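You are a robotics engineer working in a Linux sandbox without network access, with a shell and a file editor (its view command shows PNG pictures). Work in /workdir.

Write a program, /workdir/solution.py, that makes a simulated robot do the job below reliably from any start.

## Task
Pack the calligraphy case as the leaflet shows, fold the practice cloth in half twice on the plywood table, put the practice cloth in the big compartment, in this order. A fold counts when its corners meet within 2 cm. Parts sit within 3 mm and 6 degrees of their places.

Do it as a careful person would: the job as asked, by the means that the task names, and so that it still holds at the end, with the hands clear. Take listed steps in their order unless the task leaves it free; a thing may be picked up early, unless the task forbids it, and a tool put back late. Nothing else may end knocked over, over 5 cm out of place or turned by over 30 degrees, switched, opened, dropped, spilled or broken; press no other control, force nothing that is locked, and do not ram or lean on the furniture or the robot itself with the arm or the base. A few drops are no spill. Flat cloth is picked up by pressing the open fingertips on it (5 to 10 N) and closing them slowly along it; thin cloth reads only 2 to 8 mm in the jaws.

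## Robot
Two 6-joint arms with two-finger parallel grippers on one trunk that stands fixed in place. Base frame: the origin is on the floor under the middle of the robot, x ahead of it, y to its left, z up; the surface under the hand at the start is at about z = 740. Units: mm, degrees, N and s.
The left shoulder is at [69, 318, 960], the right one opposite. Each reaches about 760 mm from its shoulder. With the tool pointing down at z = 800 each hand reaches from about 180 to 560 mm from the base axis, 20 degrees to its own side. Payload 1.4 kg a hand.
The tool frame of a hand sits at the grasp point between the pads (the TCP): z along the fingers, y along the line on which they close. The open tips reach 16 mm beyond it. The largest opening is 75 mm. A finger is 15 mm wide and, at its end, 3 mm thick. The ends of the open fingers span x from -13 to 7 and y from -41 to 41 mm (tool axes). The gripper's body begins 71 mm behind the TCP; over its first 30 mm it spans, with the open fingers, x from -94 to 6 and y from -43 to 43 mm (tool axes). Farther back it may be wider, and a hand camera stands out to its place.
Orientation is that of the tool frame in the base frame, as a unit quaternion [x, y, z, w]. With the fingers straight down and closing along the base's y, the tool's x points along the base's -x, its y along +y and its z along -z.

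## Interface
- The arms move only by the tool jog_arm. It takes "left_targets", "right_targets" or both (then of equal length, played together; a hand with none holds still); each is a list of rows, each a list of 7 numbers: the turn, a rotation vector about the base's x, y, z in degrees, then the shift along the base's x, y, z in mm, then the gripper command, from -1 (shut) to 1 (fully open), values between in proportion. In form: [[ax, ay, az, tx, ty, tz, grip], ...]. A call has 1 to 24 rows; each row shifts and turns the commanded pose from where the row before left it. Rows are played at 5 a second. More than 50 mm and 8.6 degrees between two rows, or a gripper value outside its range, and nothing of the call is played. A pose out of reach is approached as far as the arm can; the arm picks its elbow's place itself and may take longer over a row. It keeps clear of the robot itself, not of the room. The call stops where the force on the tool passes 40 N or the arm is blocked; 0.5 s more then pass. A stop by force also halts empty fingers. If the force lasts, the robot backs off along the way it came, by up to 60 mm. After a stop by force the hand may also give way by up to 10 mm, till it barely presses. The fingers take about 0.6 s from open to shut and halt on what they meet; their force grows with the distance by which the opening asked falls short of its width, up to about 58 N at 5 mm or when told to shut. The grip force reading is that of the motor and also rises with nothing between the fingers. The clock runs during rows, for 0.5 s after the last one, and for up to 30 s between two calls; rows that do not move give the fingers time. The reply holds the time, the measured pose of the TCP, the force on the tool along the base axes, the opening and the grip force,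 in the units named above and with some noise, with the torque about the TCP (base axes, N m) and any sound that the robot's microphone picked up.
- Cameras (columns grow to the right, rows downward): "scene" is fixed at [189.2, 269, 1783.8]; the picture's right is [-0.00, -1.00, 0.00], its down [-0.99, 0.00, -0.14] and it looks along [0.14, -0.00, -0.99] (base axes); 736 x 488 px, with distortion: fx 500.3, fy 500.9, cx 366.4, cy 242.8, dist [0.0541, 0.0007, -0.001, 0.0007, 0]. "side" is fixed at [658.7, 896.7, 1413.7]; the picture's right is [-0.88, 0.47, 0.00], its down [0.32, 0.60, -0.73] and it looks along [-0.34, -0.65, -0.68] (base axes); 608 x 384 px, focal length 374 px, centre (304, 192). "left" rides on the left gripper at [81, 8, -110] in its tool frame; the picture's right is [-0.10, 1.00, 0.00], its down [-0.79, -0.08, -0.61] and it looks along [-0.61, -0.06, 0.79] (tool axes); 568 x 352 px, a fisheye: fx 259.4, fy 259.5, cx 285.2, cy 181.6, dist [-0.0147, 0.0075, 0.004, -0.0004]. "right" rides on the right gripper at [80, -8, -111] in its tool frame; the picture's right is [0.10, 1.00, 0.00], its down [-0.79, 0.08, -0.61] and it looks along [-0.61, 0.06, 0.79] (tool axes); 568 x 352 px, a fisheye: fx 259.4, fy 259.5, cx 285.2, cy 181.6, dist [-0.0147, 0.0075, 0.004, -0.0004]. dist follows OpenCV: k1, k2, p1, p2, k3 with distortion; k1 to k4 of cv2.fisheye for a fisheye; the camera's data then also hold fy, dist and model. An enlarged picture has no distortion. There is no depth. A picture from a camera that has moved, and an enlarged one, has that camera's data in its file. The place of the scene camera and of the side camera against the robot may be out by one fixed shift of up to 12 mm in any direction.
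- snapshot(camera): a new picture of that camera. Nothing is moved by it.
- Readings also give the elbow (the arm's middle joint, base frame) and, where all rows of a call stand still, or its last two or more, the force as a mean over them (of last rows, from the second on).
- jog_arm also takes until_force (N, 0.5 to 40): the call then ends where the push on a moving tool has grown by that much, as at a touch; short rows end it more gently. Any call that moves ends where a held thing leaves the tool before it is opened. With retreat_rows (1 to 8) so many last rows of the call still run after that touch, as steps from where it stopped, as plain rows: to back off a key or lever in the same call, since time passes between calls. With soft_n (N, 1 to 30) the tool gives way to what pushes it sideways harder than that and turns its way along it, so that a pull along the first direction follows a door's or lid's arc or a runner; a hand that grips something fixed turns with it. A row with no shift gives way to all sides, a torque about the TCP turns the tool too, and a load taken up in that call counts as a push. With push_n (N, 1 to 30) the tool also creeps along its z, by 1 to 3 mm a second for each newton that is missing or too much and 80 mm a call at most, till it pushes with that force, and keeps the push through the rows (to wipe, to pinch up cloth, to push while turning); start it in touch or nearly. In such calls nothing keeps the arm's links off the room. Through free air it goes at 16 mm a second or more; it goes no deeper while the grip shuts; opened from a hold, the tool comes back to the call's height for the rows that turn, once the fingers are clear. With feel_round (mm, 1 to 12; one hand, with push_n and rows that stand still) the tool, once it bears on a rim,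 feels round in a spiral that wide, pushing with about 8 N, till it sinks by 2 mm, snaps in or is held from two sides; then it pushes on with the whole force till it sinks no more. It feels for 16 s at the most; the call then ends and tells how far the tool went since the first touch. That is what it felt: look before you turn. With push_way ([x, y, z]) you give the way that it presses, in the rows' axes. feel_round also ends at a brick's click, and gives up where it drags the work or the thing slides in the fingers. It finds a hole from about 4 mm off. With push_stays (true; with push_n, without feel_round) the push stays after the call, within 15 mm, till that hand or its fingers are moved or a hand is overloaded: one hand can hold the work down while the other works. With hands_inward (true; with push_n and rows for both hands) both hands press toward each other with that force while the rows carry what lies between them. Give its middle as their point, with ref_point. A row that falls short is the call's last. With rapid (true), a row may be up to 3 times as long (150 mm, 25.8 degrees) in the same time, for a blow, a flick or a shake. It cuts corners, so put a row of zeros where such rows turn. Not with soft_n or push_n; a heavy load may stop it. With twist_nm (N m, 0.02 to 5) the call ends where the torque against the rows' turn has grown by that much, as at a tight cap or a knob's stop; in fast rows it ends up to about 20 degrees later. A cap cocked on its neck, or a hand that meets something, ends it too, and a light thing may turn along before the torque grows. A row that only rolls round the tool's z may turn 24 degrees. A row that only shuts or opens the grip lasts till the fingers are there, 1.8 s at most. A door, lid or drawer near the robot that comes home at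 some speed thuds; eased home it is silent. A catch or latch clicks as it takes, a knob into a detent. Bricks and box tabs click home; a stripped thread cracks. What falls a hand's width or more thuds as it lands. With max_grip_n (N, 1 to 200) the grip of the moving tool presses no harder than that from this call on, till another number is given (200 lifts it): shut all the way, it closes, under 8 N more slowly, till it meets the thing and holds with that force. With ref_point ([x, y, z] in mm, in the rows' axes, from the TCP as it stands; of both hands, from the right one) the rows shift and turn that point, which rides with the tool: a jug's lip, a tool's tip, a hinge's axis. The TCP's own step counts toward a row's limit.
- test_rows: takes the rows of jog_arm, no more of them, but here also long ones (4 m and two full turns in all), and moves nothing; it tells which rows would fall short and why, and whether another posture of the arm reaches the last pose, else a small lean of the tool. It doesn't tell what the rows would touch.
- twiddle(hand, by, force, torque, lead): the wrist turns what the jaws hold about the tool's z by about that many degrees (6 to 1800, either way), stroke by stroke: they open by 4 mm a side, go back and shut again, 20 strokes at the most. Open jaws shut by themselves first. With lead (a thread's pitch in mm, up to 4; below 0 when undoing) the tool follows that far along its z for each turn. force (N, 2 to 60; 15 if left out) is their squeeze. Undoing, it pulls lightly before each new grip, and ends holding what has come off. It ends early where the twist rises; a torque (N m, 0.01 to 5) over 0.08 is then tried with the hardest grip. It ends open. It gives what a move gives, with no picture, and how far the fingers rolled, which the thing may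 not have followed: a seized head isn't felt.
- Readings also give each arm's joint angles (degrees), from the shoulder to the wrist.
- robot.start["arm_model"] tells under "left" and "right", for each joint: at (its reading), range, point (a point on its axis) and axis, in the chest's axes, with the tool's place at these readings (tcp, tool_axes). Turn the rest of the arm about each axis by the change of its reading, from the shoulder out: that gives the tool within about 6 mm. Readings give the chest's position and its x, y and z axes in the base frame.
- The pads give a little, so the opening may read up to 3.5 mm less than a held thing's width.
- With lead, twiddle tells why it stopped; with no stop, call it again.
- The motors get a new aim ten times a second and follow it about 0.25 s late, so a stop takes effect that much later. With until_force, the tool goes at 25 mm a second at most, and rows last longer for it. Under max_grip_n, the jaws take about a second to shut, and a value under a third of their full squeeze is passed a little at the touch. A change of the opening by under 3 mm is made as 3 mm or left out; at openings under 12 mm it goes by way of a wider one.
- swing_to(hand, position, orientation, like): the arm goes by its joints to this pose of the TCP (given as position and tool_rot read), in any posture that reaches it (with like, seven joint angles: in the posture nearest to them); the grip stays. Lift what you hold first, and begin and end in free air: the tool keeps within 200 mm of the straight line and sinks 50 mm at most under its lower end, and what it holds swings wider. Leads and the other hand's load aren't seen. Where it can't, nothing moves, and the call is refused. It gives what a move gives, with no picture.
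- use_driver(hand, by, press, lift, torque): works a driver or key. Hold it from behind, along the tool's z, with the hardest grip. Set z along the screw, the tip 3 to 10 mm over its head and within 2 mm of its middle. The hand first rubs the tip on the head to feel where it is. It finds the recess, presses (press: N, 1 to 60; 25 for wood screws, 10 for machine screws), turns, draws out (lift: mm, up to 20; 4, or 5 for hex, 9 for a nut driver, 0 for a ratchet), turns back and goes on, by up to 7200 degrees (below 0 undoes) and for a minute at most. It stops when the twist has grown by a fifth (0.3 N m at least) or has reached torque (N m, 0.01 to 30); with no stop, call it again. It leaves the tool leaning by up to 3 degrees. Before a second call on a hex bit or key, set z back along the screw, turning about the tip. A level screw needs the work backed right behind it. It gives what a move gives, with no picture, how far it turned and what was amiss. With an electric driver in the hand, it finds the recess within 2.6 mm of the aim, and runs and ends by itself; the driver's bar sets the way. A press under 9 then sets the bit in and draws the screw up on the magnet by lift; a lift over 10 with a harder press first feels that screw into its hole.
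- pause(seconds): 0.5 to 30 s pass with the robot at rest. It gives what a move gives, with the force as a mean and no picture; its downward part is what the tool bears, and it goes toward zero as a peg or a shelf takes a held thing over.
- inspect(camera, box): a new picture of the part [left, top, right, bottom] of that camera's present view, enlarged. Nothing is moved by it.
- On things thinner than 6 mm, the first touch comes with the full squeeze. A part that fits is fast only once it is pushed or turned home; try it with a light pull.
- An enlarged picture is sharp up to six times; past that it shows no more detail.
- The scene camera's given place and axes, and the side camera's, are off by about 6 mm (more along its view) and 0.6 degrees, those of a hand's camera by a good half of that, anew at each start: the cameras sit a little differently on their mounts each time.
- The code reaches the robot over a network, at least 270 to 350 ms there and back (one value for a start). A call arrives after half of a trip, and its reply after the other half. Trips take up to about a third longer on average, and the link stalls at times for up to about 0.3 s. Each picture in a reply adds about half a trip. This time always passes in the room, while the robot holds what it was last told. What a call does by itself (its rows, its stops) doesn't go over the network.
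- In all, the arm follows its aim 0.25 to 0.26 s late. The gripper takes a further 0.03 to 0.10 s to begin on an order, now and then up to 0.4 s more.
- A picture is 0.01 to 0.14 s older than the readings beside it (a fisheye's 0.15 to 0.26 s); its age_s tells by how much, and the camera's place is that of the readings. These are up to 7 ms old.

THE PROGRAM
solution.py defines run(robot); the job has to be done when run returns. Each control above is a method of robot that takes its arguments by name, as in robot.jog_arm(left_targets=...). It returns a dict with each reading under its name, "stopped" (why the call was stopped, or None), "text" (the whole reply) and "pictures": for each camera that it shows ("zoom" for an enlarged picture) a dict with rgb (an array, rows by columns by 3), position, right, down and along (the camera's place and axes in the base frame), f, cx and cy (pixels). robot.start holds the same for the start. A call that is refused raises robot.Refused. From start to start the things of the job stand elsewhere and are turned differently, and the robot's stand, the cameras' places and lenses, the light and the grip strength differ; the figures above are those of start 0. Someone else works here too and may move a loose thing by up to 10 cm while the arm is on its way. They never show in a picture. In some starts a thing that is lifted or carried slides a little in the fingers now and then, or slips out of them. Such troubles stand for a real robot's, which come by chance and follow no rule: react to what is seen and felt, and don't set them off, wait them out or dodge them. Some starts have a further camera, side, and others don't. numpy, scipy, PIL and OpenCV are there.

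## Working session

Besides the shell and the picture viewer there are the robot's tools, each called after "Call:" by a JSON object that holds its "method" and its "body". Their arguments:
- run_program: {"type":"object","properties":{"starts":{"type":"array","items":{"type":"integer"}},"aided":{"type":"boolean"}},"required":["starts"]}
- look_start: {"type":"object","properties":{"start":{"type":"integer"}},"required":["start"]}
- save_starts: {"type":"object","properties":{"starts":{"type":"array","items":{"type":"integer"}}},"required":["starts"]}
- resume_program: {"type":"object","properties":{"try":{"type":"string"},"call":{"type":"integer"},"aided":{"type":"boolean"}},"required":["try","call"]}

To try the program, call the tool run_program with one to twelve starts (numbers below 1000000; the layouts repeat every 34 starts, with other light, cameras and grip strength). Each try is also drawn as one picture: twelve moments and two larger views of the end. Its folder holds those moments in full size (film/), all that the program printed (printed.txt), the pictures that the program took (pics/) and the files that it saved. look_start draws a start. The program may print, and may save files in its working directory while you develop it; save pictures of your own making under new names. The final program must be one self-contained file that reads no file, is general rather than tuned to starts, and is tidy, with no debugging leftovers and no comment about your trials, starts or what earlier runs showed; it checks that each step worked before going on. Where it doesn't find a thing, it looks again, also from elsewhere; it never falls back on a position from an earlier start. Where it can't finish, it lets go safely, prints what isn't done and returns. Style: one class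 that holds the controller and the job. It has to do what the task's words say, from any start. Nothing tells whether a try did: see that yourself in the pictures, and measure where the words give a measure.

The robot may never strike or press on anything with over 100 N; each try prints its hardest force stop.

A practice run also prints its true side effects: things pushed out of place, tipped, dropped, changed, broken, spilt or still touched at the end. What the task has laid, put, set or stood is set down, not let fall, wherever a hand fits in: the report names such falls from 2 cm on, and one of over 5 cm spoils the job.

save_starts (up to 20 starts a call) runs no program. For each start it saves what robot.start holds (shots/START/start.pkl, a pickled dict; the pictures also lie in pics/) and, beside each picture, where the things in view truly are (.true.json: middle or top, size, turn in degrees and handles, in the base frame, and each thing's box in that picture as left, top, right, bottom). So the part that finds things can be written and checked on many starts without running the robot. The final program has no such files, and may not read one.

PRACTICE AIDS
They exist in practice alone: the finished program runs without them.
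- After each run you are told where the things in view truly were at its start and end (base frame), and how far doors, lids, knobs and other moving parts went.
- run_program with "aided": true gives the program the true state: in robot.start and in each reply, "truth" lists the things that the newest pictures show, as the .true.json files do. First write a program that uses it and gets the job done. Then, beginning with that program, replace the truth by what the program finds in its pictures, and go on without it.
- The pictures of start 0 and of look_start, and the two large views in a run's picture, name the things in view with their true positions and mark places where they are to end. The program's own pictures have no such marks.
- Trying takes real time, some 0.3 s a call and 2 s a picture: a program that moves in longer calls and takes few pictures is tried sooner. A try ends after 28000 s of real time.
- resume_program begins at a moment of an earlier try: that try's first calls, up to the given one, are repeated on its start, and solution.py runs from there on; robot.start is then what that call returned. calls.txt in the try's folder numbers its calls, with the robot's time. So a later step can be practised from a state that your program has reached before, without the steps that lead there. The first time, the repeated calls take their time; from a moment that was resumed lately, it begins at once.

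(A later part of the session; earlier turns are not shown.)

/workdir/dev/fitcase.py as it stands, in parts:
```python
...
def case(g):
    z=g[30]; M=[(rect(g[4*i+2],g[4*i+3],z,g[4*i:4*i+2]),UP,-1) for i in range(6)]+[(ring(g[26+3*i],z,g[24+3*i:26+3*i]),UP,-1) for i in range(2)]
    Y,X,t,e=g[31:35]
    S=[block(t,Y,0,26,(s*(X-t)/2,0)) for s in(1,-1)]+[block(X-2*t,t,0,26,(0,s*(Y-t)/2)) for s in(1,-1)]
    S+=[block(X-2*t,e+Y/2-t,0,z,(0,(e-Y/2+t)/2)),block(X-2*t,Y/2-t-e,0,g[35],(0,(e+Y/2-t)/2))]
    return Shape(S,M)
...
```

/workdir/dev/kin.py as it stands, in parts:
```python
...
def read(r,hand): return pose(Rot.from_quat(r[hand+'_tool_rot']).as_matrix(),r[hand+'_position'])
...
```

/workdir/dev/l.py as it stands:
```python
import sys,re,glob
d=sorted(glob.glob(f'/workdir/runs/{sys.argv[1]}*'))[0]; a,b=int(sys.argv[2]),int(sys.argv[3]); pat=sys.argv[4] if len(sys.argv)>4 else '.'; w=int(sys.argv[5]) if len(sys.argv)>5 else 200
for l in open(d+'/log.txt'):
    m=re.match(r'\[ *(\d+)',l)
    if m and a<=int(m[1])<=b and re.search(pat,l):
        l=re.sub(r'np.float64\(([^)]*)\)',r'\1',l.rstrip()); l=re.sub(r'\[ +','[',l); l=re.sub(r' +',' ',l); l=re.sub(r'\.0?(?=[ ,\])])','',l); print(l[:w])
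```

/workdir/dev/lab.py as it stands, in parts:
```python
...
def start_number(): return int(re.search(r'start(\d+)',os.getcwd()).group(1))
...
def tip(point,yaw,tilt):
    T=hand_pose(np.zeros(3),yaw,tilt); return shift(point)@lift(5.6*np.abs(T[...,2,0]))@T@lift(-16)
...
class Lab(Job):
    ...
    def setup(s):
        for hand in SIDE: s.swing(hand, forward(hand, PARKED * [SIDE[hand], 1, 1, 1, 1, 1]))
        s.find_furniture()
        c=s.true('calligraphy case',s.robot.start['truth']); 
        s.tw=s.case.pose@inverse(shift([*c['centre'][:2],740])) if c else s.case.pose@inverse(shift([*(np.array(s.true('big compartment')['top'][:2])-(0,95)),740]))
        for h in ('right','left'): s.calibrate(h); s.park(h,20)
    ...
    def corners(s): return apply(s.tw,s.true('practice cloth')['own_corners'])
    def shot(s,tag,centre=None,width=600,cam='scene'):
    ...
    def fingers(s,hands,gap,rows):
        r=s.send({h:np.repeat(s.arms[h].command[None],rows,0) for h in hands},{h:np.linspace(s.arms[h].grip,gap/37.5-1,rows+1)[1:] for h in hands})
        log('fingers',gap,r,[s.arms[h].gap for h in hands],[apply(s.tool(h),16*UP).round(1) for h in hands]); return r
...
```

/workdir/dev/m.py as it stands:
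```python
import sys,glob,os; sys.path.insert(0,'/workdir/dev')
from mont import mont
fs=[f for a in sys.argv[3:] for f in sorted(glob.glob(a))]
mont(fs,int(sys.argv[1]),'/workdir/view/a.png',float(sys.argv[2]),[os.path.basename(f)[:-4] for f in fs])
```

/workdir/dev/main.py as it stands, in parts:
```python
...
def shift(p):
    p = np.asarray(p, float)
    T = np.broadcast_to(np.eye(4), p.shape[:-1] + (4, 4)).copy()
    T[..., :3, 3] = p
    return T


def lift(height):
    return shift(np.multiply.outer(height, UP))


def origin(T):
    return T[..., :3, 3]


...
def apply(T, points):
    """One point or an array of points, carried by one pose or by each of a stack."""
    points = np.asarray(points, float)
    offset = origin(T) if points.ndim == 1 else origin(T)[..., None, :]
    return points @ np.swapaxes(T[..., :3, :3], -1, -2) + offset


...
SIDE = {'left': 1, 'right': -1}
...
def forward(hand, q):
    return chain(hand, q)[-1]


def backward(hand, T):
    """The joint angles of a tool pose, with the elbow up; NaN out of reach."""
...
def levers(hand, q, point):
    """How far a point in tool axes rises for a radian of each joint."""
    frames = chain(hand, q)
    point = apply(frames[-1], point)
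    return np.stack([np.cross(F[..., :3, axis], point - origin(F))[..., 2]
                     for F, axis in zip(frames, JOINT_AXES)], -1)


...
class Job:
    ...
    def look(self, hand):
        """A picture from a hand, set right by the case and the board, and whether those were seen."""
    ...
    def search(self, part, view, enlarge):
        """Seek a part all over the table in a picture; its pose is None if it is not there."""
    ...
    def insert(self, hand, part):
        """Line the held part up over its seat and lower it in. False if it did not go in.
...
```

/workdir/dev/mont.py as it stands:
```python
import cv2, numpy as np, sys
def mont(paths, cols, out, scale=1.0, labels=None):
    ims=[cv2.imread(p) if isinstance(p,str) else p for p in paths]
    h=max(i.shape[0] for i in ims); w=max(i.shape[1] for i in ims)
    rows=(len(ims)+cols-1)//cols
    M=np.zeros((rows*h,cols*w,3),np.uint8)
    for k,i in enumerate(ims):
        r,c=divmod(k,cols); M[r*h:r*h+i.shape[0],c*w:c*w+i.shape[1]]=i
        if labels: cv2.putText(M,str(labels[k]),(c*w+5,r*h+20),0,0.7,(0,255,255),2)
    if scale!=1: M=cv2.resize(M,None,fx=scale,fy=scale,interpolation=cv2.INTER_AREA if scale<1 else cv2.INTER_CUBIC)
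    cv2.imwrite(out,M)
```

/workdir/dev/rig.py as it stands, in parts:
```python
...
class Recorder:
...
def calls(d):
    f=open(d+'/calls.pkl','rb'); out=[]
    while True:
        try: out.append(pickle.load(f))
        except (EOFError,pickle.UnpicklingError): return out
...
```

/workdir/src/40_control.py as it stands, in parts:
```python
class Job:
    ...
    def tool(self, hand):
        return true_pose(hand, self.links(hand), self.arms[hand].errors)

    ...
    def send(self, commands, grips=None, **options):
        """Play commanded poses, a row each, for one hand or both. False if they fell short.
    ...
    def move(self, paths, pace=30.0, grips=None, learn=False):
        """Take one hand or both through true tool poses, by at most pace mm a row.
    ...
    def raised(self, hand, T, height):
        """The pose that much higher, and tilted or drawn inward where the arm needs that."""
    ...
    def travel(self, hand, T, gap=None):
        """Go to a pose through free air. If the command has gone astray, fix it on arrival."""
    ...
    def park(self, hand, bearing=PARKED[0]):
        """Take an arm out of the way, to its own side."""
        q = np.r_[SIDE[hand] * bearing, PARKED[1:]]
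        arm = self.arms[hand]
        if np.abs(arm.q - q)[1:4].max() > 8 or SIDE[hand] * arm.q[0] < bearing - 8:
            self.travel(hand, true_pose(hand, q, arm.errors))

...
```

Call:
{"method": "run_program", "body": {"starts": [2,36,70,24], "aided": true}}

```text
start 2: the program ran to its end; ended at 184 s after 99 calls; force stops 0; side effects: none; picture: runs/019_start2/film.png
truly, at the start (base frame, mm): beige writing brush middle [413.0, 528.0, 764.0], turned -90.0 degrees; brass paperweight middle [342.0, 627.0, 749.0], turned 76.0 degrees; brown writing brush middle [413.0, 488.0, 764.0], turned -90.0 degrees; brass paperweight middle [545.0, 603.0, 756.0], turned 53.0 degrees; ink stone middle [312.0, 361.0, 760.0], turned -161.0 degrees; black ink bottle middle [486.0, 443.0, 782.0], turned -90.0 degrees; stone seal middle [486.0, 380.0, 777.0], turned -90.0 degrees; seal paste pot middle [546.0, 391.0, 760.0], turned -90.0 degrees; ink stone cover middle [408.0, 405.0, 757.0], turned -90.0 degrees; paste pot cover middle [548.0, 467.0, 763.0], turned -90.0 degrees; practice cloth middle [414.0, 169.0, 741.0], its own corners [[240.0, 314.0, 741.0], [237.0, 40.0, 741.0], [580.0, 32.0, 741.0], [583.0, 305.0, 741.0]], 100% lying open; plywood table top [598.0, 155.0, 740.0], turned 90.0 degrees; big compartment top [398.0, -95.0, 744.0], turned -90.0 degrees; calligraphy case middle [398.0, -190.0, 753.0], turned -90.0 degrees; calligraphy parts board middle [413.0, 475.0, 750.0], turned -90.0 degrees
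truly, at the end (base frame, mm): beige writing brush middle [413.0, 528.0, 764.0], turned -90.0 degrees; brass paperweight middle [342.0, 627.0, 749.0], turned 76.0 degrees; brown writing brush middle [413.0, 488.0, 764.0], turned -90.0 degrees; brass paperweight middle [545.0, 603.0, 756.0], turned 53.0 degrees; ink stone middle [312.0, 361.0, 760.0], turned -161.0 degrees; black ink bottle middle [486.0, 443.0, 782.0], turned -90.0 degrees; stone seal middle [486.0, 380.0, 777.0], turned -90.0 degrees; seal paste pot middle [546.0, 391.0, 760.0], turned -90.0 degrees; ink stone cover middle [408.0, 405.0, 757.0], turned -90.0 degrees; paste pot cover middle [548.0, 467.0, 763.0], turned -90.0 degrees; practice cloth middle [292.0, 139.0, 747.0], its own corners [[369.0, 221.0, 741.0], [336.0, 227.0, 741.0], [362.0, 208.0, 741.0], [362.0, 204.0, 743.0]], 26% lying open; plywood table top [598.0, 155.0, 740.0], turned 90.0 degrees; big compartment top [398.0, -95.0, 744.0], turned -90.0 degrees; calligraphy parts board middle [413.0, 475.0, 750.0], turned -90.0 degrees; blue letter tile middle [438.0, -539.0, 780.0], turned -90.0 degrees; letter rail middle [371.0, -602.0, 759.0], turned -90.0 degrees
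ok

start 36: the program ran to its end; ended at 170 s after 100 calls; force stops 0; side effects: none; picture: runs/019_start36/film.png
truly, at the start (base frame, mm): beige writing brush middle [413.0, 528.0, 764.0], turned -90.0 degrees; brass paperweight middle [342.0, 627.0, 749.0], turned 76.0 degrees; brown writing brush middle [413.0, 488.0, 764.0], turned -90.0 degrees; brass paperweight middle [545.0, 603.0, 756.0], turned 53.0 degrees; ink stone middle [312.0, 361.0, 760.0], turned -161.0 degrees; black ink bottle middle [486.0, 443.0, 782.0], turned -90.0 degrees; stone seal middle [486.0, 380.0, 777.0], turned -90.0 degrees; seal paste pot middle [546.0, 391.0, 760.0], turned -90.0 degrees; ink stone cover middle [408.0, 405.0, 757.0], turned -90.0 degrees; paste pot cover middle [548.0, 467.0, 763.0], turned -90.0 degrees; practice cloth middle [414.0, 169.0, 741.0], its own corners [[240.0, 314.0, 741.0], [237.0, 40.0, 741.0], [580.0, 32.0, 741.0], [583.0, 305.0, 741.0]], 100% lying open; plywood table top [598.0, 155.0, 740.0], turned 90.0 degrees; big compartment top [398.0, -95.0, 744.0], turned -90.0 degrees; calligraphy case middle [398.0, -190.0, 753.0], turned -90.0 degrees; calligraphy parts board middle [413.0, 475.0, 750.0], turned -90.0 degrees
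truly, at the end (base frame, mm): beige writing brush middle [413.0, 528.0, 764.0], turned -90.0 degrees; brass paperweight middle [342.0, 627.0, 749.0], turned 76.0 degrees; brown writing brush middle [413.0, 488.0, 764.0], turned -90.0 degrees; brass paperweight middle [545.0, 603.0, 756.0], turned 53.0 degrees; ink stone middle [312.0, 361.0, 760.0], turned -161.0 degrees; black ink bottle middle [486.0, 443.0, 782.0], turned -90.0 degrees; stone seal middle [486.0, 380.0, 777.0], turned -90.0 degrees; seal paste pot middle [546.0, 391.0, 760.0], turned -90.0 degrees; ink stone cover middle [408.0, 405.0, 757.0], turned -90.0 degrees; paste pot cover middle [548.0, 467.0, 763.0], turned -90.0 degrees; practice cloth middle [403.0, 156.0, 754.0], its own corners [[436.0, 282.0, 741.0], [390.0, 105.0, 741.0], [446.0, 134.0, 745.0], [517.0, 202.0, 741.0]], 32% lying open; plywood table top [598.0, 155.0, 740.0], turned 90.0 degrees; big compartment top [398.0, -95.0, 744.0], turned -90.0 degrees; calligraphy parts board middle [413.0, 475.0, 750.0], turned -90.0 degrees; letter rail middle [371.0, -602.0, 759.0], turned -90.0 degrees; orange letter tile middle [438.0, -581.0, 780.0], turned -90.0 degrees
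ok

start 70: the program ran to its end; ended at 183 s after 98 calls; force stops 0; side effects: none; picture: runs/019_start70/film.png
truly, at the start (base frame, mm): beige writing brush middle [413.0, 528.0, 764.0], turned -90.0 degrees; brass paperweight middle [342.0, 627.0, 749.0], turned 76.0 degrees; brown writing brush middle [413.0, 488.0, 764.0], turned -90.0 degrees; brass paperweight middle [545.0, 603.0, 756.0], turned 53.0 degrees; ink stone middle [312.0, 361.0, 760.0], turned -161.0 degrees; black ink bottle middle [486.0, 443.0, 782.0], turned -90.0 degrees; stone seal middle [486.0, 380.0, 777.0], turned -90.0 degrees; seal paste pot middle [546.0, 391.0, 760.0], turned -90.0 degrees; ink stone cover middle [408.0, 405.0, 757.0], turned -90.0 degrees; paste pot cover middle [548.0, 467.0, 763.0], turned -90.0 degrees; practice cloth middle [414.0, 169.0, 741.0], its own corners [[240.0, 314.0, 741.0], [237.0, 40.0, 741.0], [580.0, 32.0, 741.0], [583.0, 305.0, 741.0]], 100% lying open; plywood table top [598.0, 155.0, 740.0], turned 90.0 degrees; big compartment top [398.0, -95.0, 744.0], turned -90.0 degrees; calligraphy parts board middle [413.0, 475.0, 750.0], turned -90.0 degrees; calligraphy case middle [398.0, -190.0, 753.0], turned -90.0 degrees
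truly, at the end (base frame, mm): beige writing brush middle [413.0, 528.0, 764.0], turned -90.0 degrees; brass paperweight middle [342.0, 627.0, 749.0], turned 76.0 degrees; brown writing brush middle [413.0, 488.0, 764.0], turned -90.0 degrees; brass paperweight middle [545.0, 603.0, 756.0], turned 53.0 degrees; ink stone middle [304.0, 370.0, 760.0], turned -179.0 degrees; black ink bottle middle [486.0, 443.0, 782.0], turned -90.0 degrees; stone seal middle [486.0, 380.0, 777.0], turned -90.0 degrees; seal paste pot middle [546.0, 391.0, 760.0], turned -90.0 degrees; ink stone cover middle [408.0, 405.0, 757.0], turned -90.0 degrees; paste pot cover middle [548.0, 467.0, 763.0], turned -90.0 degrees; practice cloth middle [395.0, 106.0, 753.0], its own corners [[462.0, 206.0, 742.0], [432.0, 212.0, 741.0], [339.0, 70.0, 741.0], [511.0, 95.0, 741.0]], 30% lying open; plywood table top [598.0, 155.0, 740.0], turned 90.0 degrees; big compartment top [398.0, -95.0, 744.0], turned -90.0 degrees; calligraphy parts board middle [413.0, 475.0, 750.0], turned -90.0 degrees; blue letter tile middle [438.0, -539.0, 780.0], turned -90.0 degrees; letter rail middle [371.0, -602.0, 759.0], turned -90.0 degrees
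ok

start 24: the program ran to its end; ended at 180 s after 102 calls; force stops 0; side effects: none; picture: runs/019_start24/film.png
truly, at the start (base frame, mm): beige writing brush middle [463.0, 528.0, 764.0], turned -90.0 degrees; brass paperweight middle [591.0, 588.0, 758.0], turned 128.0 degrees; brown writing brush middle [463.0, 488.0, 764.0], turned -90.0 degrees; brass paperweight middle [496.0, 617.0, 755.0], turned -33.0 degrees; ink stone middle [330.0, 365.0, 760.0], turned -156.0 degrees; black ink bottle middle [325.0, 623.0, 773.0], turned 15.0 degrees; stone seal middle [542.0, 356.0, 777.0], turned -123.0 degrees; seal paste pot middle [612.0, 358.0, 760.0], turned 84.0 degrees; ink stone cover middle [458.0, 405.0, 757.0], turned -90.0 degrees; paste pot cover middle [598.0, 467.0, 763.0], turned -90.0 degrees; practice cloth middle [464.0, 169.0, 741.0], its own corners [[290.0, 314.0, 741.0], [287.0, 40.0, 741.0], [630.0, 32.0, 741.0], [633.0, 305.0, 741.0]], 100% lying open; plywood table top [648.0, 155.0, 740.0], turned 90.0 degrees; big compartment top [448.0, -95.0, 744.0], turned -90.0 degrees; calligraphy case middle [448.0, -190.0, 753.0], turned -90.0 degrees; calligraphy parts board middle [463.0, 475.0, 750.0], turned -90.0 degrees
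truly, at the end (base frame, mm): beige writing brush middle [463.0, 528.0, 764.0], turned -90.0 degrees; brass paperweight middle [591.0, 588.0, 758.0], turned 128.0 degrees; brown writing brush middle [463.0, 488.0, 764.0], turned -90.0 degrees; brass paperweight middle [496.0, 617.0, 755.0], turned -33.0 degrees; ink stone middle [339.0, 374.0, 760.0], turned -135.0 degrees; black ink bottle middle [325.0, 623.0, 773.0], turned 15.0 degrees; stone seal middle [542.0, 356.0, 777.0], turned -123.0 degrees; seal paste pot middle [612.0, 358.0, 760.0], turned 84.0 degrees; ink stone cover middle [458.0, 405.0, 757.0], turned -90.0 degrees; paste pot cover middle [598.0, 467.0, 763.0], turned -90.0 degrees; practice cloth middle [356.0, 209.0, 759.0], its own corners [[429.0, 257.0, 741.0], [384.0, 241.0, 742.0], [327.0, 184.0, 741.0], [449.0, 201.0, 741.0]], 22% lying open; plywood table top [648.0, 155.0, 740.0], turned 90.0 degrees; big compartment top [448.0, -95.0, 744.0], turned -90.0 degrees; letter rail middle [421.0, -602.0, 759.0], turned -90.0 degrees; blue letter tile middle [488.0, -539.0, 780.0], turned -90.0 degrees; orange letter tile middle [488.0, -581.0, 780.0], turned -90.0 degrees
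ok
```

```bash
cd /workdir; for s in 2 36 70 24; do echo == $s; python dev/l.py 019_start$s\$ 30 999 'CLOTH (f|up_left)|HELD|press [lr]|fingers|STOP|crease|CHOREO' 170 2>/dev/null || python - <<E
import re
for l in open('runs/019_start$s/log.txt'):
    if re.search('CLOTH (f1hang|f1done|f2hang|f2done)|HELD|press [lr]|fingers 0|STOP|crease',l): print(re.sub(r' +',' ',l.rstrip()).replace('array','')[:170])
E
done; python dev/m.py 5 0.5 'runs/019_start2/x*.png'
```

```text
== 2
[ 44 70] press left True F [-4.76, 1.27, 16.09] tip [416.8 302.9 740.5] lead [-0.3 4. 1.5 -0.7 1.9 -0.1]
[ 44 70] press right True F [1.41, 1.85, 15.68] tip [413. 54.4 741.3] lead [-0.1 5.7 2.1 -1.8 1.7 0.7]
[ 47 79] fingers 0 True [1.6, 4.4] [([420.4, 301.9, 740.5]), ([413.1, 54.7, 741.3])]
[ 50 82] HELD {'left': 1.6, 'right': 2.4}
[ 55 87] CLOTH f1hang [[418, 315, 768], [396, 45, 777], [418, 48, 771], [440, 311, 783]] 0.1 942.0
[ 67 124] CLOTH f1done [[487, 260, 741], [222, 190, 743], [224, 182, 741], [493, 231, 741]] 0.53 761.0
[ 68 124] in crease frame [[-154.0, 147.0, 0.0], [-156.0, -127.0, 2.0], [-147.0, -127.0, 0.0], [-125.0, 145.0, 0.0]]
[ 77 145] press left True F [-1.19, -1.08, 15.42] tip [358.9 202.8 744.9] lead [ 0.2 3. 1. 1.7 8.6 -0.3]
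[ 77 145] press right True F [-2.94, -1.57, 15.15] tip [396.7 66.8 742.3] lead [-0.2 5.3 2.6 0. -0.2 0.6]
[ 80 149] STOP jog_arm time_s: 149.2 | left_position: [347.0, 203.4, 765.4] | left_tool_rot: [0.743, -0.608, 0.237, 0.148] | left_contact_force: [-1.0, -0.2, 1.4] | left_
[ 80 149] fingers 0 False [16.0, 15.2] [([360.7, 200.1, 748.5]), ([395. , 68.3, 744.5])]
[ 83 152] HELD {'left': 4.4, 'right': 1.6}
[ 88 158] CLOTH f2hang [[364, 222, 772], [334, 228, 772], [345, 225, 769], [371, 208, 773]] 0.11 906.0
[ 98 183] CLOTH f2done [[375, 226, 741], [342, 232, 741], [368, 213, 741], [368, 209, 743]] 0.26 777.0
== 36
[ 43 64] press left True F [0.63, 0.74, 17.43] tip [417.5 304.6 741.3] lead [-0.2 4.3 1.9 -0.4 2.4 0.6]
[ 43 64] press right True F [-0.54, -1.68, 15.96] tip [412.2 54.9 741. ] lead [ 0.3 5.7 2.1 -2.1 1. 0.5]
[ 46 68] STOP jog_arm time_s: 67.5 | left_position: [414.0, 295.4, 759.3] | left_tool_rot: [-0.693, 0.721, -0.024, 0.013] | left_contact_force: [-0.3, 0.0, 3.1] | left_me
[ 46 68] fingers 0 False [15.2, 15.8] [([419.2, 302.8, 744. ]), ([412. , 54.9, 743.3])]
[ 49 70] HELD {'left': 0.0, 'right': 0.0}
[ 54 75] CLOTH f1hang [[250, 320, 741], [247, 46, 741], [583, 38, 741], [585, 312, 741]] 1.0 745.0
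[ 66 106] CLOTH f1done [[246, 318, 741], [245, 49, 741], [583, 38, 741], [585, 312, 741]] 1.0 746.0
[ 67 106] in crease frame [[-271.0, -72.0, 0.0], [-12.0, -142.0, 0.0], [86.0, 181.0, 0.0], [-178.0, 254.0, 0.0]]
[ 77 127] press left True F [-0.7, 0.23, 13.44] tip [417.8 165.8 743.3] lead [0.1 3.3 1.2 3. 8.6 0.9]
[ 77 127] press right True F [3.08, 2.35, 15.49] tip [452.1 29.1 740.3] lead [ 0.2 5.7 1.8 -0.7 0.8 0.2]
[ 80 136] fingers 0 True [1.8, 1.1] [([419.8, 166.8, 743. ]), ([452.3, 29.5, 740.4])]
[ 83 139] STOP jog_arm time_s: 139.0 | left_position: [403.5, 165.5, 782.3] | left_tool_rot: [0.741, -0.593, 0.257, 0.183] | left_contact_force: [0.5, -0.8, 0.0] | left_f
[ 83 139] move left STOPPED to [417.4 175.6 781.1] err [-4.1 -1. -4. ] [-0.4 0.9 -0.2] lead [-0. -0. 0. 0. 0. 0.] gap 1.8
[ 83 139] move right STOPPED to [453. 26.9 781.1] err [-1.8 -3. -5.8] [-0.4 0.3 -0.1] lead [-0. -0. 0. -0. 0. 0.] gap 0.0
[ 83 139] HELD {'left': 1.8, 'right': 0.0}
[ 88 143] CLOTH f2hang [[390, 292, 741], [369, 77, 741], [417, 103, 741], [521, 218, 741]] 0.3 897.0
[ 99 169] CLOTH f2done [[442, 289, 741], [397, 112, 741], [453, 141, 745], [523, 209, 741]] 0.32 786.0
== 70
[ 43 70] press left True F [-0.79, 0.51, 17.47] tip [409.3 308. 741.1] lead [-0.4 4.3 2. -0.1 3.3 -0.8]
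[ 43 70] press right True F [-2.56, -3.46, 14.34] tip [404. 58.7 741.6] lead [ 0.2 5.2 1.6 -1.3 1.8 0.7]
[ 46 80] fingers 0 True [2.2, 2.2] [([406.9, 307.1, 740.8]), ([403.5, 59.3, 741.3])]
[ 49 83] HELD {'left': 2.2, 'right': 2.2}
[ 54 88] CLOTH f1hang [[410, 317, 768], [382, 49, 777], [405, 56, 769], [415, 308, 772]] 0.11 941.0
[ 66 120] CLOTH f1done [[529, 262, 742], [270, 198, 741], [274, 195, 741], [520, 249, 741]] 0.52 760.0
[ 67 120] in crease frame [[-153.0, 146.0, 1.0], [-157.0, -120.0, 0.0], [-153.0, -117.0, 0.0], [-142.0, 134.0, 0.0]]
[ 75 140] press left True F [-4.68, 0.57, 15.91] tip [402.9 213.7 743.7] lead [-0.3 3.5 0.9 1.8 8.7 0.4]
[ 75 140] press right True F [-2.72, -2.41, 16.54] tip [436.8 74.8 742.4] lead [ 0.1 5.3 3.6 -1.3 -0.3 0.7]
[ 78 146] STOP jog_arm time_s: 145.5 | left_position: [407.9, 209.3, 765.0] | left_tool_rot: [0.748, -0.603, 0.236, 0.148] | left_contact_force: [-0.3, 0.7, 2.1] | left_m
[ 78 146] fingers 0 False [7.4, 6.4] [([406.8, 211.8, 747.8]), ([441.3, 76.9, 745.5])]
[ 81 149] HELD {'left': 2.2, 'right': 1.9}
[ 86 154] CLOTH f2hang [[422, 227, 770], [402, 234, 775], [329, 110, 741], [502, 140, 741]] 0.21 903.0
[ 97 181] CLOTH f2done [[460, 215, 742], [430, 221, 741], [337, 79, 741], [509, 104, 741]] 0.3 778.0
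== 24
[ 44 70] press left True F [0.78, 1.13, 16.27] tip [462.8 295.8 742.3] lead [-0.3 4.7 2.2 -2.4 1.8 0.6]
[ 44 70] press right True F [-2.67, -3.22, 15.73] tip [455.7 47.1 741.2] lead [ 0.2 5.6 3.3 1. 0.8 -0. ]
[ 47 79] fingers 0 True [4.8, 2.2] [([462.9, 293.5, 742.2]), ([455.8, 47.3, 741.1])]
[ 50 82] HELD {'left': 1.9, 'right': 2.2}
[ 55 87] CLOTH f1hang [[457, 308, 768], [449, 36, 771], [463, 38, 768], [466, 304, 774]] 0.09 939.0
[ 57 95] STOP jog_arm time_s: 95.1 | left_position: [472.8, 285.0, 937.2] | left_tool_rot: [-0.19, 0.978, 0.011, 0.084] | left_contact_force: [0.5, 0.4, 0.3] | left_ft_to
[ 57 95] move left STOPPED to [470.4 277.7 940.1] err [1.5 6.7 1.5] [-0.5 -1.2 9. ] lead [ 0. 0. -0. 0. 0. 0.] gap 1.9
[ 57 95] move right STOPPED to [232.4 207.6 938.6] err [ 16.6 -21.3 -5.5] [-4.7 -3.8 7.2] lead [ 0. -0. 0. -0. -0. -0.] gap 2.2
[ 59 98] STOP jog_arm time_s: 98.1 | left_position: [489.4, 243.7, 896.1] | left_tool_rot: [-0.168, 0.983, 0.021, 0.07] | left_contact_force: [-10.3, 2.0, -2.2] | left_ft
[ 59 98] move left STOPPED to [520.1 99.1 761.8] err [-31.5 142.9 138.1] [ 4.9 -4.6 6.5] lead [ 0. 0. 0. -0. 0. 0.] gap 1.9
[ 59 98] move right STOPPED to [281.3 33.7 762.4] err [-31.7 126.4 125. ] [ 9.2 -7.2 5. ] lead [ 0. 0. 0. 0. -0. 0.] gap 2.2
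[ 63 103] STOP jog_arm time_s: 102.8 | left_position: [499.1, 244.1, 914.7] | left_tool_rot: [-0.168, 0.982, 0.021, 0.087] | left_contact_force: [-0.8, 0.3, -4.7] | left_
[ 63 103] move left STOPPED to [491.6 242.7 970.2] err [ 6. -2.3 -52.2] [ 0.4 1. -0.4] lead [ 0. -0. 0. -0. 0. 0.] gap 30.1
[ 63 103] move right STOPPED to [250.5 160.6 958.4] err [ 0.3 0.1 -54.7] [ 0.2 0. -0.4] lead [ 0. 0. -0. 0. -0. -0.] gap 30.4
[ 68 114] CLOTH f1done [[507, 269, 741], [244, 203, 741], [245, 171, 741], [505, 253, 741]] 0.26 773.0
[ 69 114] in crease frame [[-169.0, 154.0, 0.0], [-174.0, -118.0, 0.0], [-142.0, -125.0, 0.0], [-154.0, 147.0, 0.0]]
[ 79 137] press left True F [-3.15, -1.48, 16.64] tip [380.3 210.3 747.3] lead [ 0.1 3.5 1. -1.2 9.2 0.4]
[ 79 137] press right True F [-2.86, -3.87, 15.27] tip [411.9 73.2 740.1] lead [ 0.2 5.6 2.6 1.1 -0.4 -0.6]
[ 82 145] fingers 0 True [6.1, 0.0] [([385.7, 211.1, 747.1]), ([412.2, 73.3, 740. ])]
[ 85 148] HELD {'left': 1.9, 'right': 0.0}
[ 90 153] CLOTH f2hang [[435, 231, 741], [353, 253, 741], [303, 168, 741], [463, 195, 741]] 0.18 905.0
[101 179] CLOTH f2done [[429, 255, 741], [384, 239, 742], [327, 182, 741], [449, 199, 741]] 0.22 796.0
```

View /workdir/view/a.png

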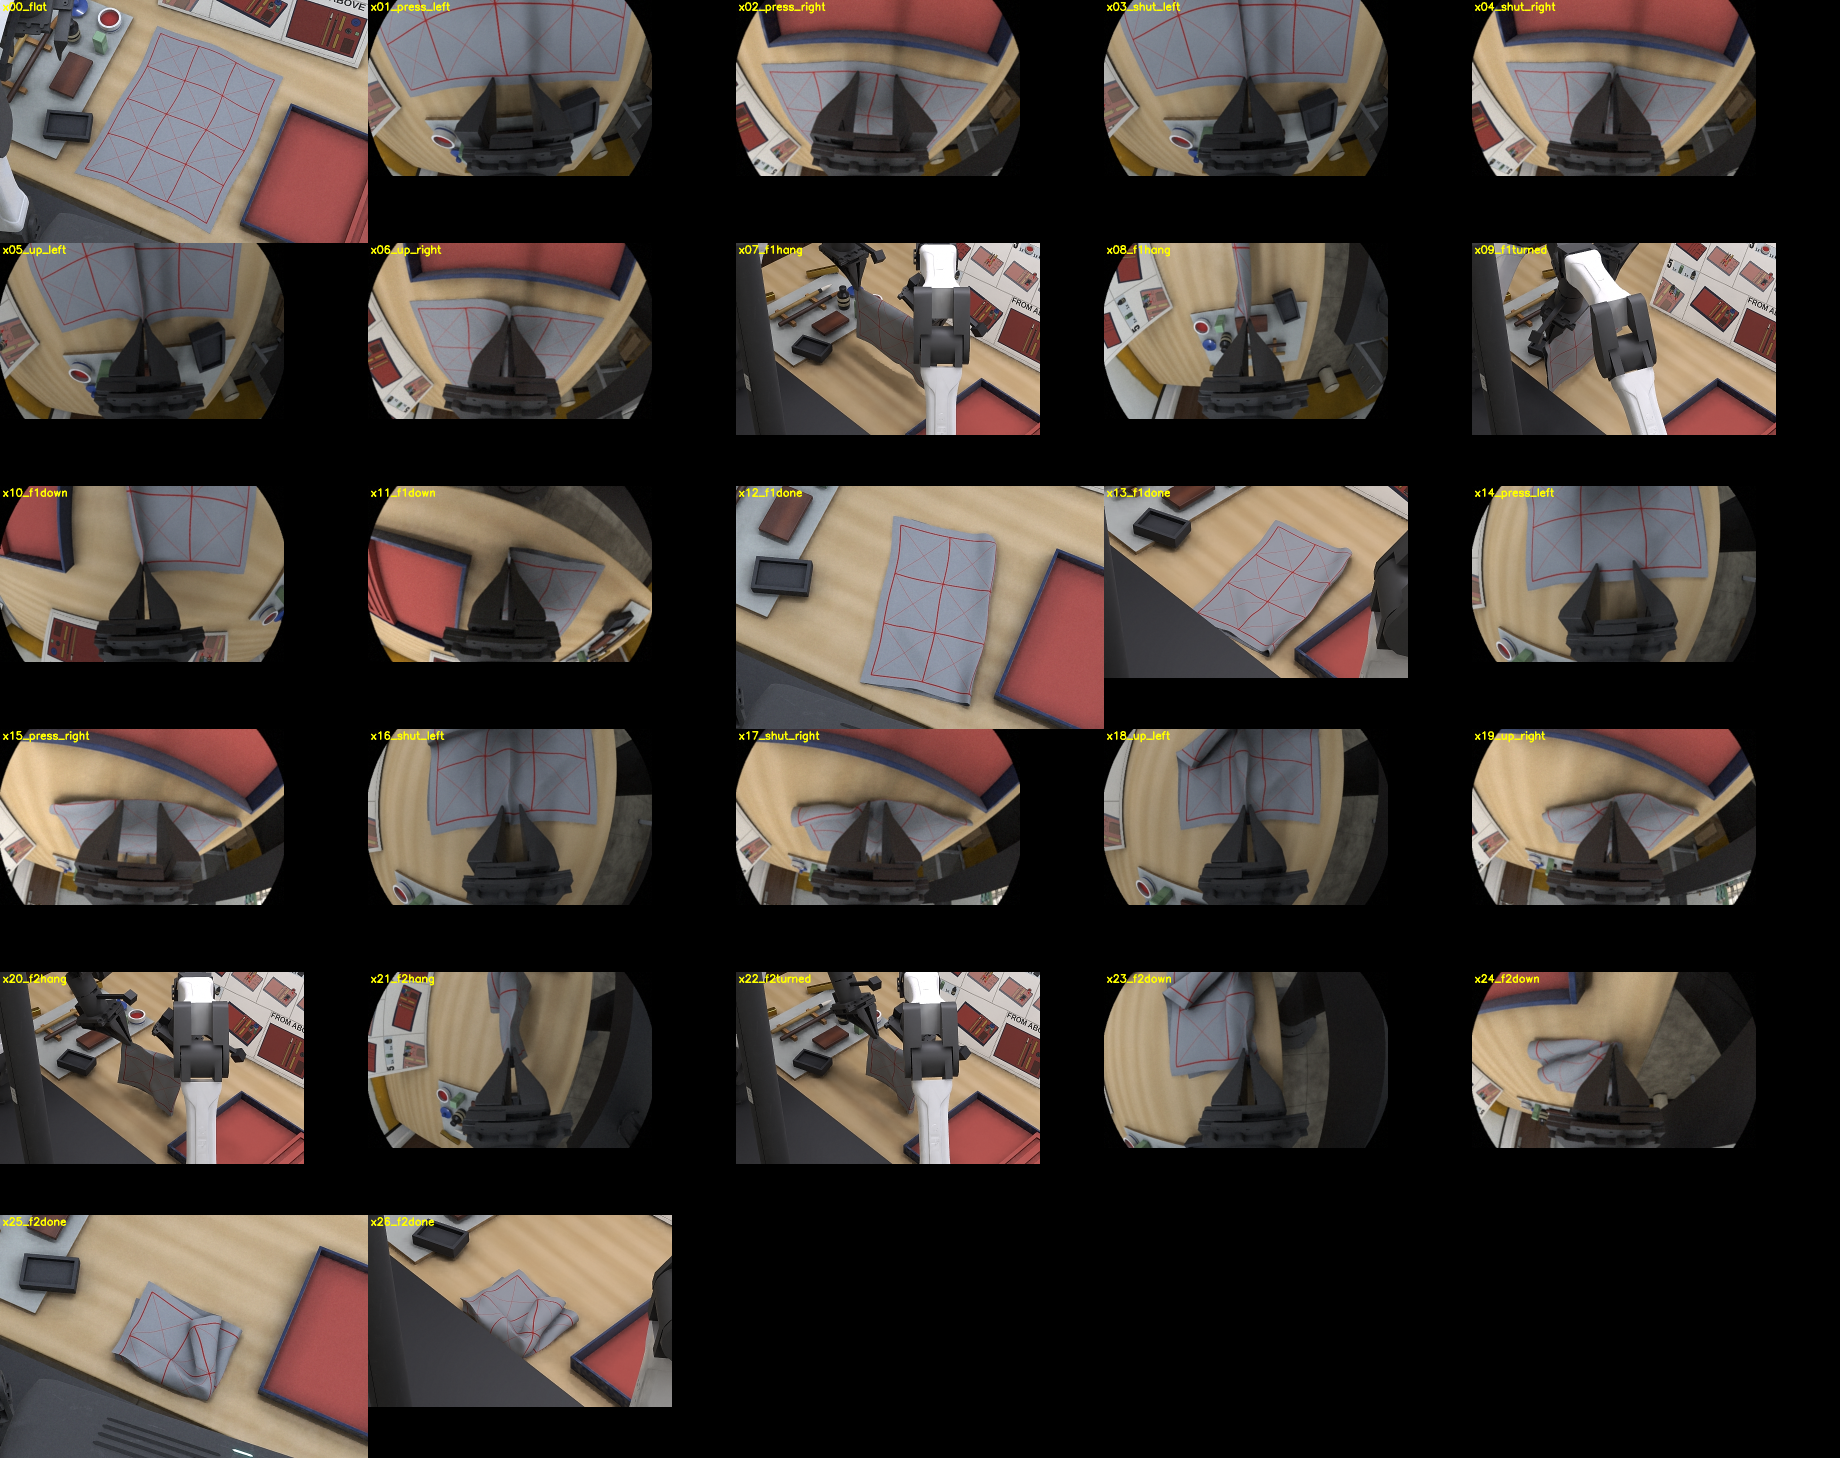

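```bash
cd /workdir; python - <<'E'
import sys; sys.path.insert(0,'dev')
from rig import *
for s in (2,36,70,24):
    c=[x for x in calls(f'runs/019_start{s}') if not isinstance(x[2],str)]
    for n,(name,kw,r) in enumerate(c):
        if r.get('stopped'): print(s,n,r['stopped'][:150],'| dt',round(r['time_s']-c[n-1][2]['time_s'],1),[(r[h+'_finger_gap'],r[h+'_gripper_force']) for h in SIDE],r['left_contact_force'],r['right_contact_force'])
E
python dev/m.py 4 0.8 'runs/019_start2/x1[5789]*.png' 'runs/019_start70/x1[26789]*.png' 'runs/019_start70/x2[15]*.png' 'runs/019_start24/x09*'
```

```text
Traceback (most recent call last):
  File "<stdin>", line 6, in <module>
KeyError: 'time_s'
```

View /workdir/view/a.png

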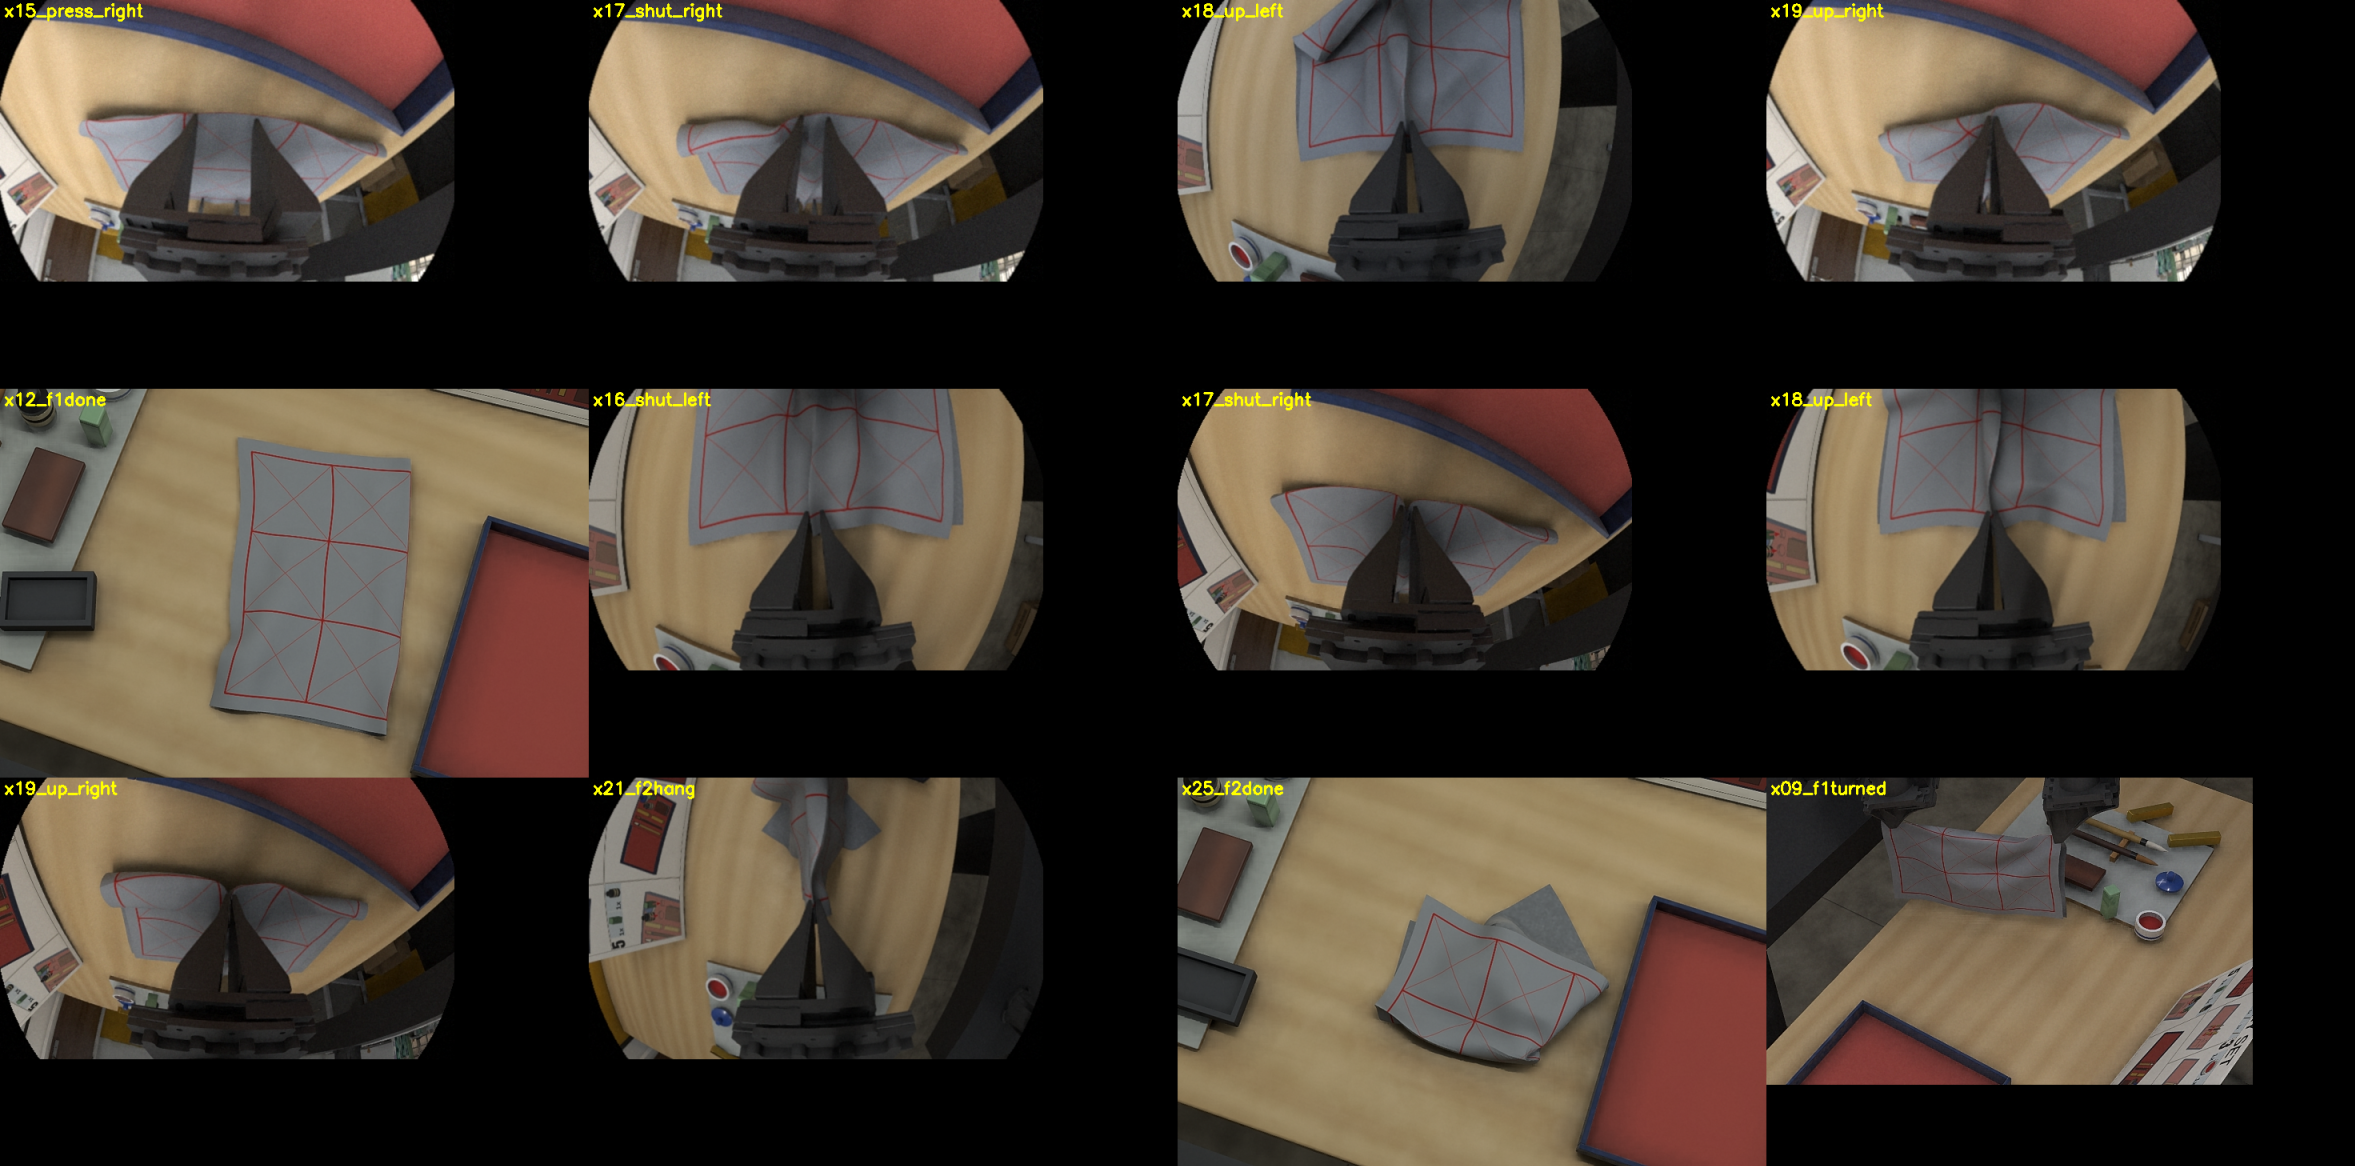

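```bash
cd /workdir; python - <<'E'
import sys; sys.path.insert(0,'dev')
from rig import *
for s in (2,36,70,24):
    c=[x for x in calls(f'runs/019_start{s}') if not isinstance(x[2],str)]; t=0
    for n,(name,kw,r) in enumerate(c):
        if r.get('stopped'): print(s,n,r['stopped'][:110],'| dt',round(r['time_s']-t,1),[(r[h+'_finger_gap'],r[h+'_gripper_force']) for h in SIDE])
        t=r.get('time_s',t)
E
for s in 2 70 24; do grep -E "CLOTH (press|shut|up)_left" runs/019_start$s/log.txt | tail -3; done
```

```text
2 80 stopped in row 4 (right hand): the held thing left the tool; the commanded pose is now the measured one | dt 4.1 [(16.0, 1.8), (15.2, 1.9)]
36 46 stopped in row 3 (left hand): the held thing left the tool; the commanded pose is now the measured one | dt 3.3 [(15.2, 2.3), (15.8, 2.0)]
36 83 stopped in row 5 (right hand): the held thing left the tool; the commanded pose is now the measured one | dt 3.4 [(1.8, 51.6), (0.0, 0.0)]
70 78 stopped in row 6 (left hand): the held thing left the tool; the commanded pose is now the measured one | dt 5.3 [(7.4, 0.7), (6.4, 0.8)]
24 57 stopped in row 13 (left hand): the arm was blocked (arm near the other arm); the commanded pose is now the mea | dt 3.3 [(1.9, 51.8), (2.2, 52.1)]
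[ 78   145] CLOTH press_left [[487, 258, 741], [224, 191, 743], [225, 182, 741], [493, 231, 741]] 0.53 760.0
[ 81   149] CLOTH shut_left [[473, 256, 741], [238, 199, 743], [239, 191, 741], [482, 236, 741]] 0.47 773.0
[ 84   152] CLOTH up_left [[463, 251, 741], [246, 203, 743], [247, 195, 741], [466, 237, 741]] 0.42 782.0
[ 76   140] CLOTH press_left [[533, 259, 742], [273, 202, 741], [277, 198, 741], [524, 247, 741]] 0.51 758.0
[ 79   146] CLOTH shut_left [[518, 254, 742], [297, 206, 741], [284, 191, 741], [516, 242, 741]] 0.46 765.0
[ 82   149] CLOTH up_left [[517, 247, 742], [301, 215, 741], [282, 191, 741], [522, 238, 741]] 0.45 785.0
[ 80   137] CLOTH press_left [[510, 270, 741], [250, 204, 741], [250, 172, 741], [509, 254, 741]] 0.26 775.0
[ 83   145] CLOTH shut_left [[505, 271, 741], [255, 209, 741], [254, 177, 741], [504, 255, 741]] 0.24 792.0
[ 86   148] CLOTH up_left [[504, 273, 741], [255, 207, 741], [254, 176, 741], [503, 258, 741]] 0.25 787.0
```

```bash
cd /workdir/dev; cat >> lab.py <<'E'

class Lab2(Lab):
    def rub(s,hands,gap,force,slides=None,step=6):
        """press and bring the fingers to a gap, the tool sliding by slides[h] per mm of closing"""
        stops=0
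        for _ in range(5):
            n=max(2,int(np.ceil(max(abs(s.arms[h].gap-gap) for h in hands)/step))); cmds={}; grips={}
            for h in hands:
                arm=s.arms[h]; d=-np.degrees(force*levers(h,arm.q,16*UP)/1000/STIFFNESS); t=np.r_[0,0,0,0,0,np.arange(1,n+1)/n,1]
                v=np.zeros(3) if slides is None else slides[h]
                way=backward(h,shift(np.outer(t*(arm.gap-gap),v)+np.outer(np.arange(len(t))%2,0.3*UP))@forward(h,arm.q))
                now=backward(h,arm.command)-arm.q; ramp=np.minimum(1,np.arange(1,len(t)+1)/3)[:,None]
                cmds[h]=forward(h,way+now+(d-now)*ramp); grips[h]=(arm.gap+(gap-arm.gap)*t)/37.5-1
            t0=STATE.t; r=s.send(cmds,grips)
            log('rub',gap,r,[s.arms[h].gap for h in hands],'dt',round(STATE.t-t0,1),[apply(s.tool(h),16*UP).round(1) for h in hands],[s.last.get(h+'_contact_force') for h in hands])
            if r: break
        return r
    def land(s,poses,gap):
        g={h:gap/37.5-1 for h in poses}
        s.move({h:[lift(18)@T,lift(8)@T] for h,T in poses.items()},10,g,learn=True)
        s.move({h:T for h,T in poses.items()},4)
E
cat > ../solution.py <<'E'
import sys; sys.path.insert(0,'/workdir/dev')
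from lab import *
def run(robot):
    j=Lab2(Recorder(robot)); STATE.job=j; j.setup(); v=start_number()//34%6
    j.shot('flat',origin(j.case.pose)+(16,359,0),700)
    C=j.corners(); mid=C.mean(0); cx,cy=origin(j.case.pose)[:2]; ends={'left':(C[0]+C[3])/2,'right':(C[1]+C[2])/2}
    edge=v%2; inset=[0,22,0,30,0,38][v]; gap=[40,40,50,46,34,52][v]
    if edge: poses={h:tip(ends[h]-SIDE[h]*(inset-gap/2)*np.array([0,1,0]),0,15) for h in SIDE}; slides={h:-SIDE[h]*np.array([0,.5,0]) for h in SIDE}
    else: poses={h:tip(ends[h]-SIDE[h]*13*np.array([0,1,0]),90,10*(h=='right')) for h in SIDE}; slides=None
    for h,T in poses.items(): j.travel(h,j.raised(h,T,60),gap); j.look(h)
    j.land(poses,gap); j.rub(SIDE,0,11,slides)
    for h in SIDE: j.shot('shut_'+h,cam=h)
    P={h:shift(slides[h]*gap if edge else 0*UP)@poses[h] for h in SIDE}
    j.move({h:[lift(2)@j.tool(h),lift(25)@P[h]] for h in SIDE},8); log('HELD',[a.gap for a in j.arms.values()])
    xs=max(cx-150,280)-mid[0]; L=171
    j.move({h:[j.raised(h,shift((d,0,0))@P[h],z) for d,z in((0,90),(xs+L+10,L+8))] for h in SIDE},14)
    j.shot('hang',mid+100*UP,700,'side'); j.shot('hang',cam='left')
    j.move({h:[j.raised(h,shift((xs+d,0,0))@P[h],z) for d,z in((L/2+12,L/2+4),(14,10),(0,5))] for h in SIDE},10)
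    j.shot('down',cam='left'); j.fingers(SIDE,30,2)
    j.move({h:[j.raised(h,j.tool(h),z) for z in(20,70)] for h in SIDE},14)
    for h in SIDE: j.park(h,40)
    j.shot('f1done',mid+(xs+85,0,0),560)
    h='left'
    tests=[[('a',40,7,0),('a',60,11,0),('e',40,11,22)],[('a',40,16,0),('a',74,11,0),('e',46,11,30)],[('a',40,11,30),('a',30,11,0),('e',52,11,38)],
           [('e',40,7,22),('e',46,7,30),('a',50,20,0)],[('a',50,11,-20),('a',50,7,0),('e',40,16,22)],[('e',36,11,16),('a',60,16,0),('e',46,16,30)]][v]
    for k,(kind,gap,force,par) in enumerate(tests*2):
        C=j.corners(); a,b=(C[0]+C[3])/2,(C[1]+C[2])/2; t=[.5,.3,.7][k%3]; p=a*t+b*(1-t); p[2]=743; p[0]+=(min(C[0,0],C[3,0])-a[0])*t+(min(C[1,0],C[2,0])-b[0])*(1-t)
        if kind=='a': T=tip(p-(14,0,0),0,par); sl=None
        else: T=tip(p-(par-gap/2,0,0),90,0); sl={h:np.array([-.5,0,0])}
        j.travel(h,j.raised(h,T,50),gap); j.look(h); j.land({h:T},gap); j.rub([h],0,force,sl); g0=j.arms[h].gap; j.shot(f't{k}shut',cam=h)
        here=j.tool(h); j.move({h:[lift(2)@here,lift(25)@here]},8); j.shot(f't{k}up',cam=h)
        log('TEST',kind,gap,force,par,'gap',g0,j.arms[h].gap,'moved',(j.corners()-C)[:,:2].round().tolist())
        j.move({h:lift(1)@here},6); j.rub([h],gap,force,sl); j.move({h:[lift(2)@j.tool(h),lift(40)@j.tool(h)]},10); j.shot(f't{k}back',cam=h)
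    print('ok')
E
python -c "import ast;ast.parse(open('../solution.py').read())"
```

```text
(no output)
```

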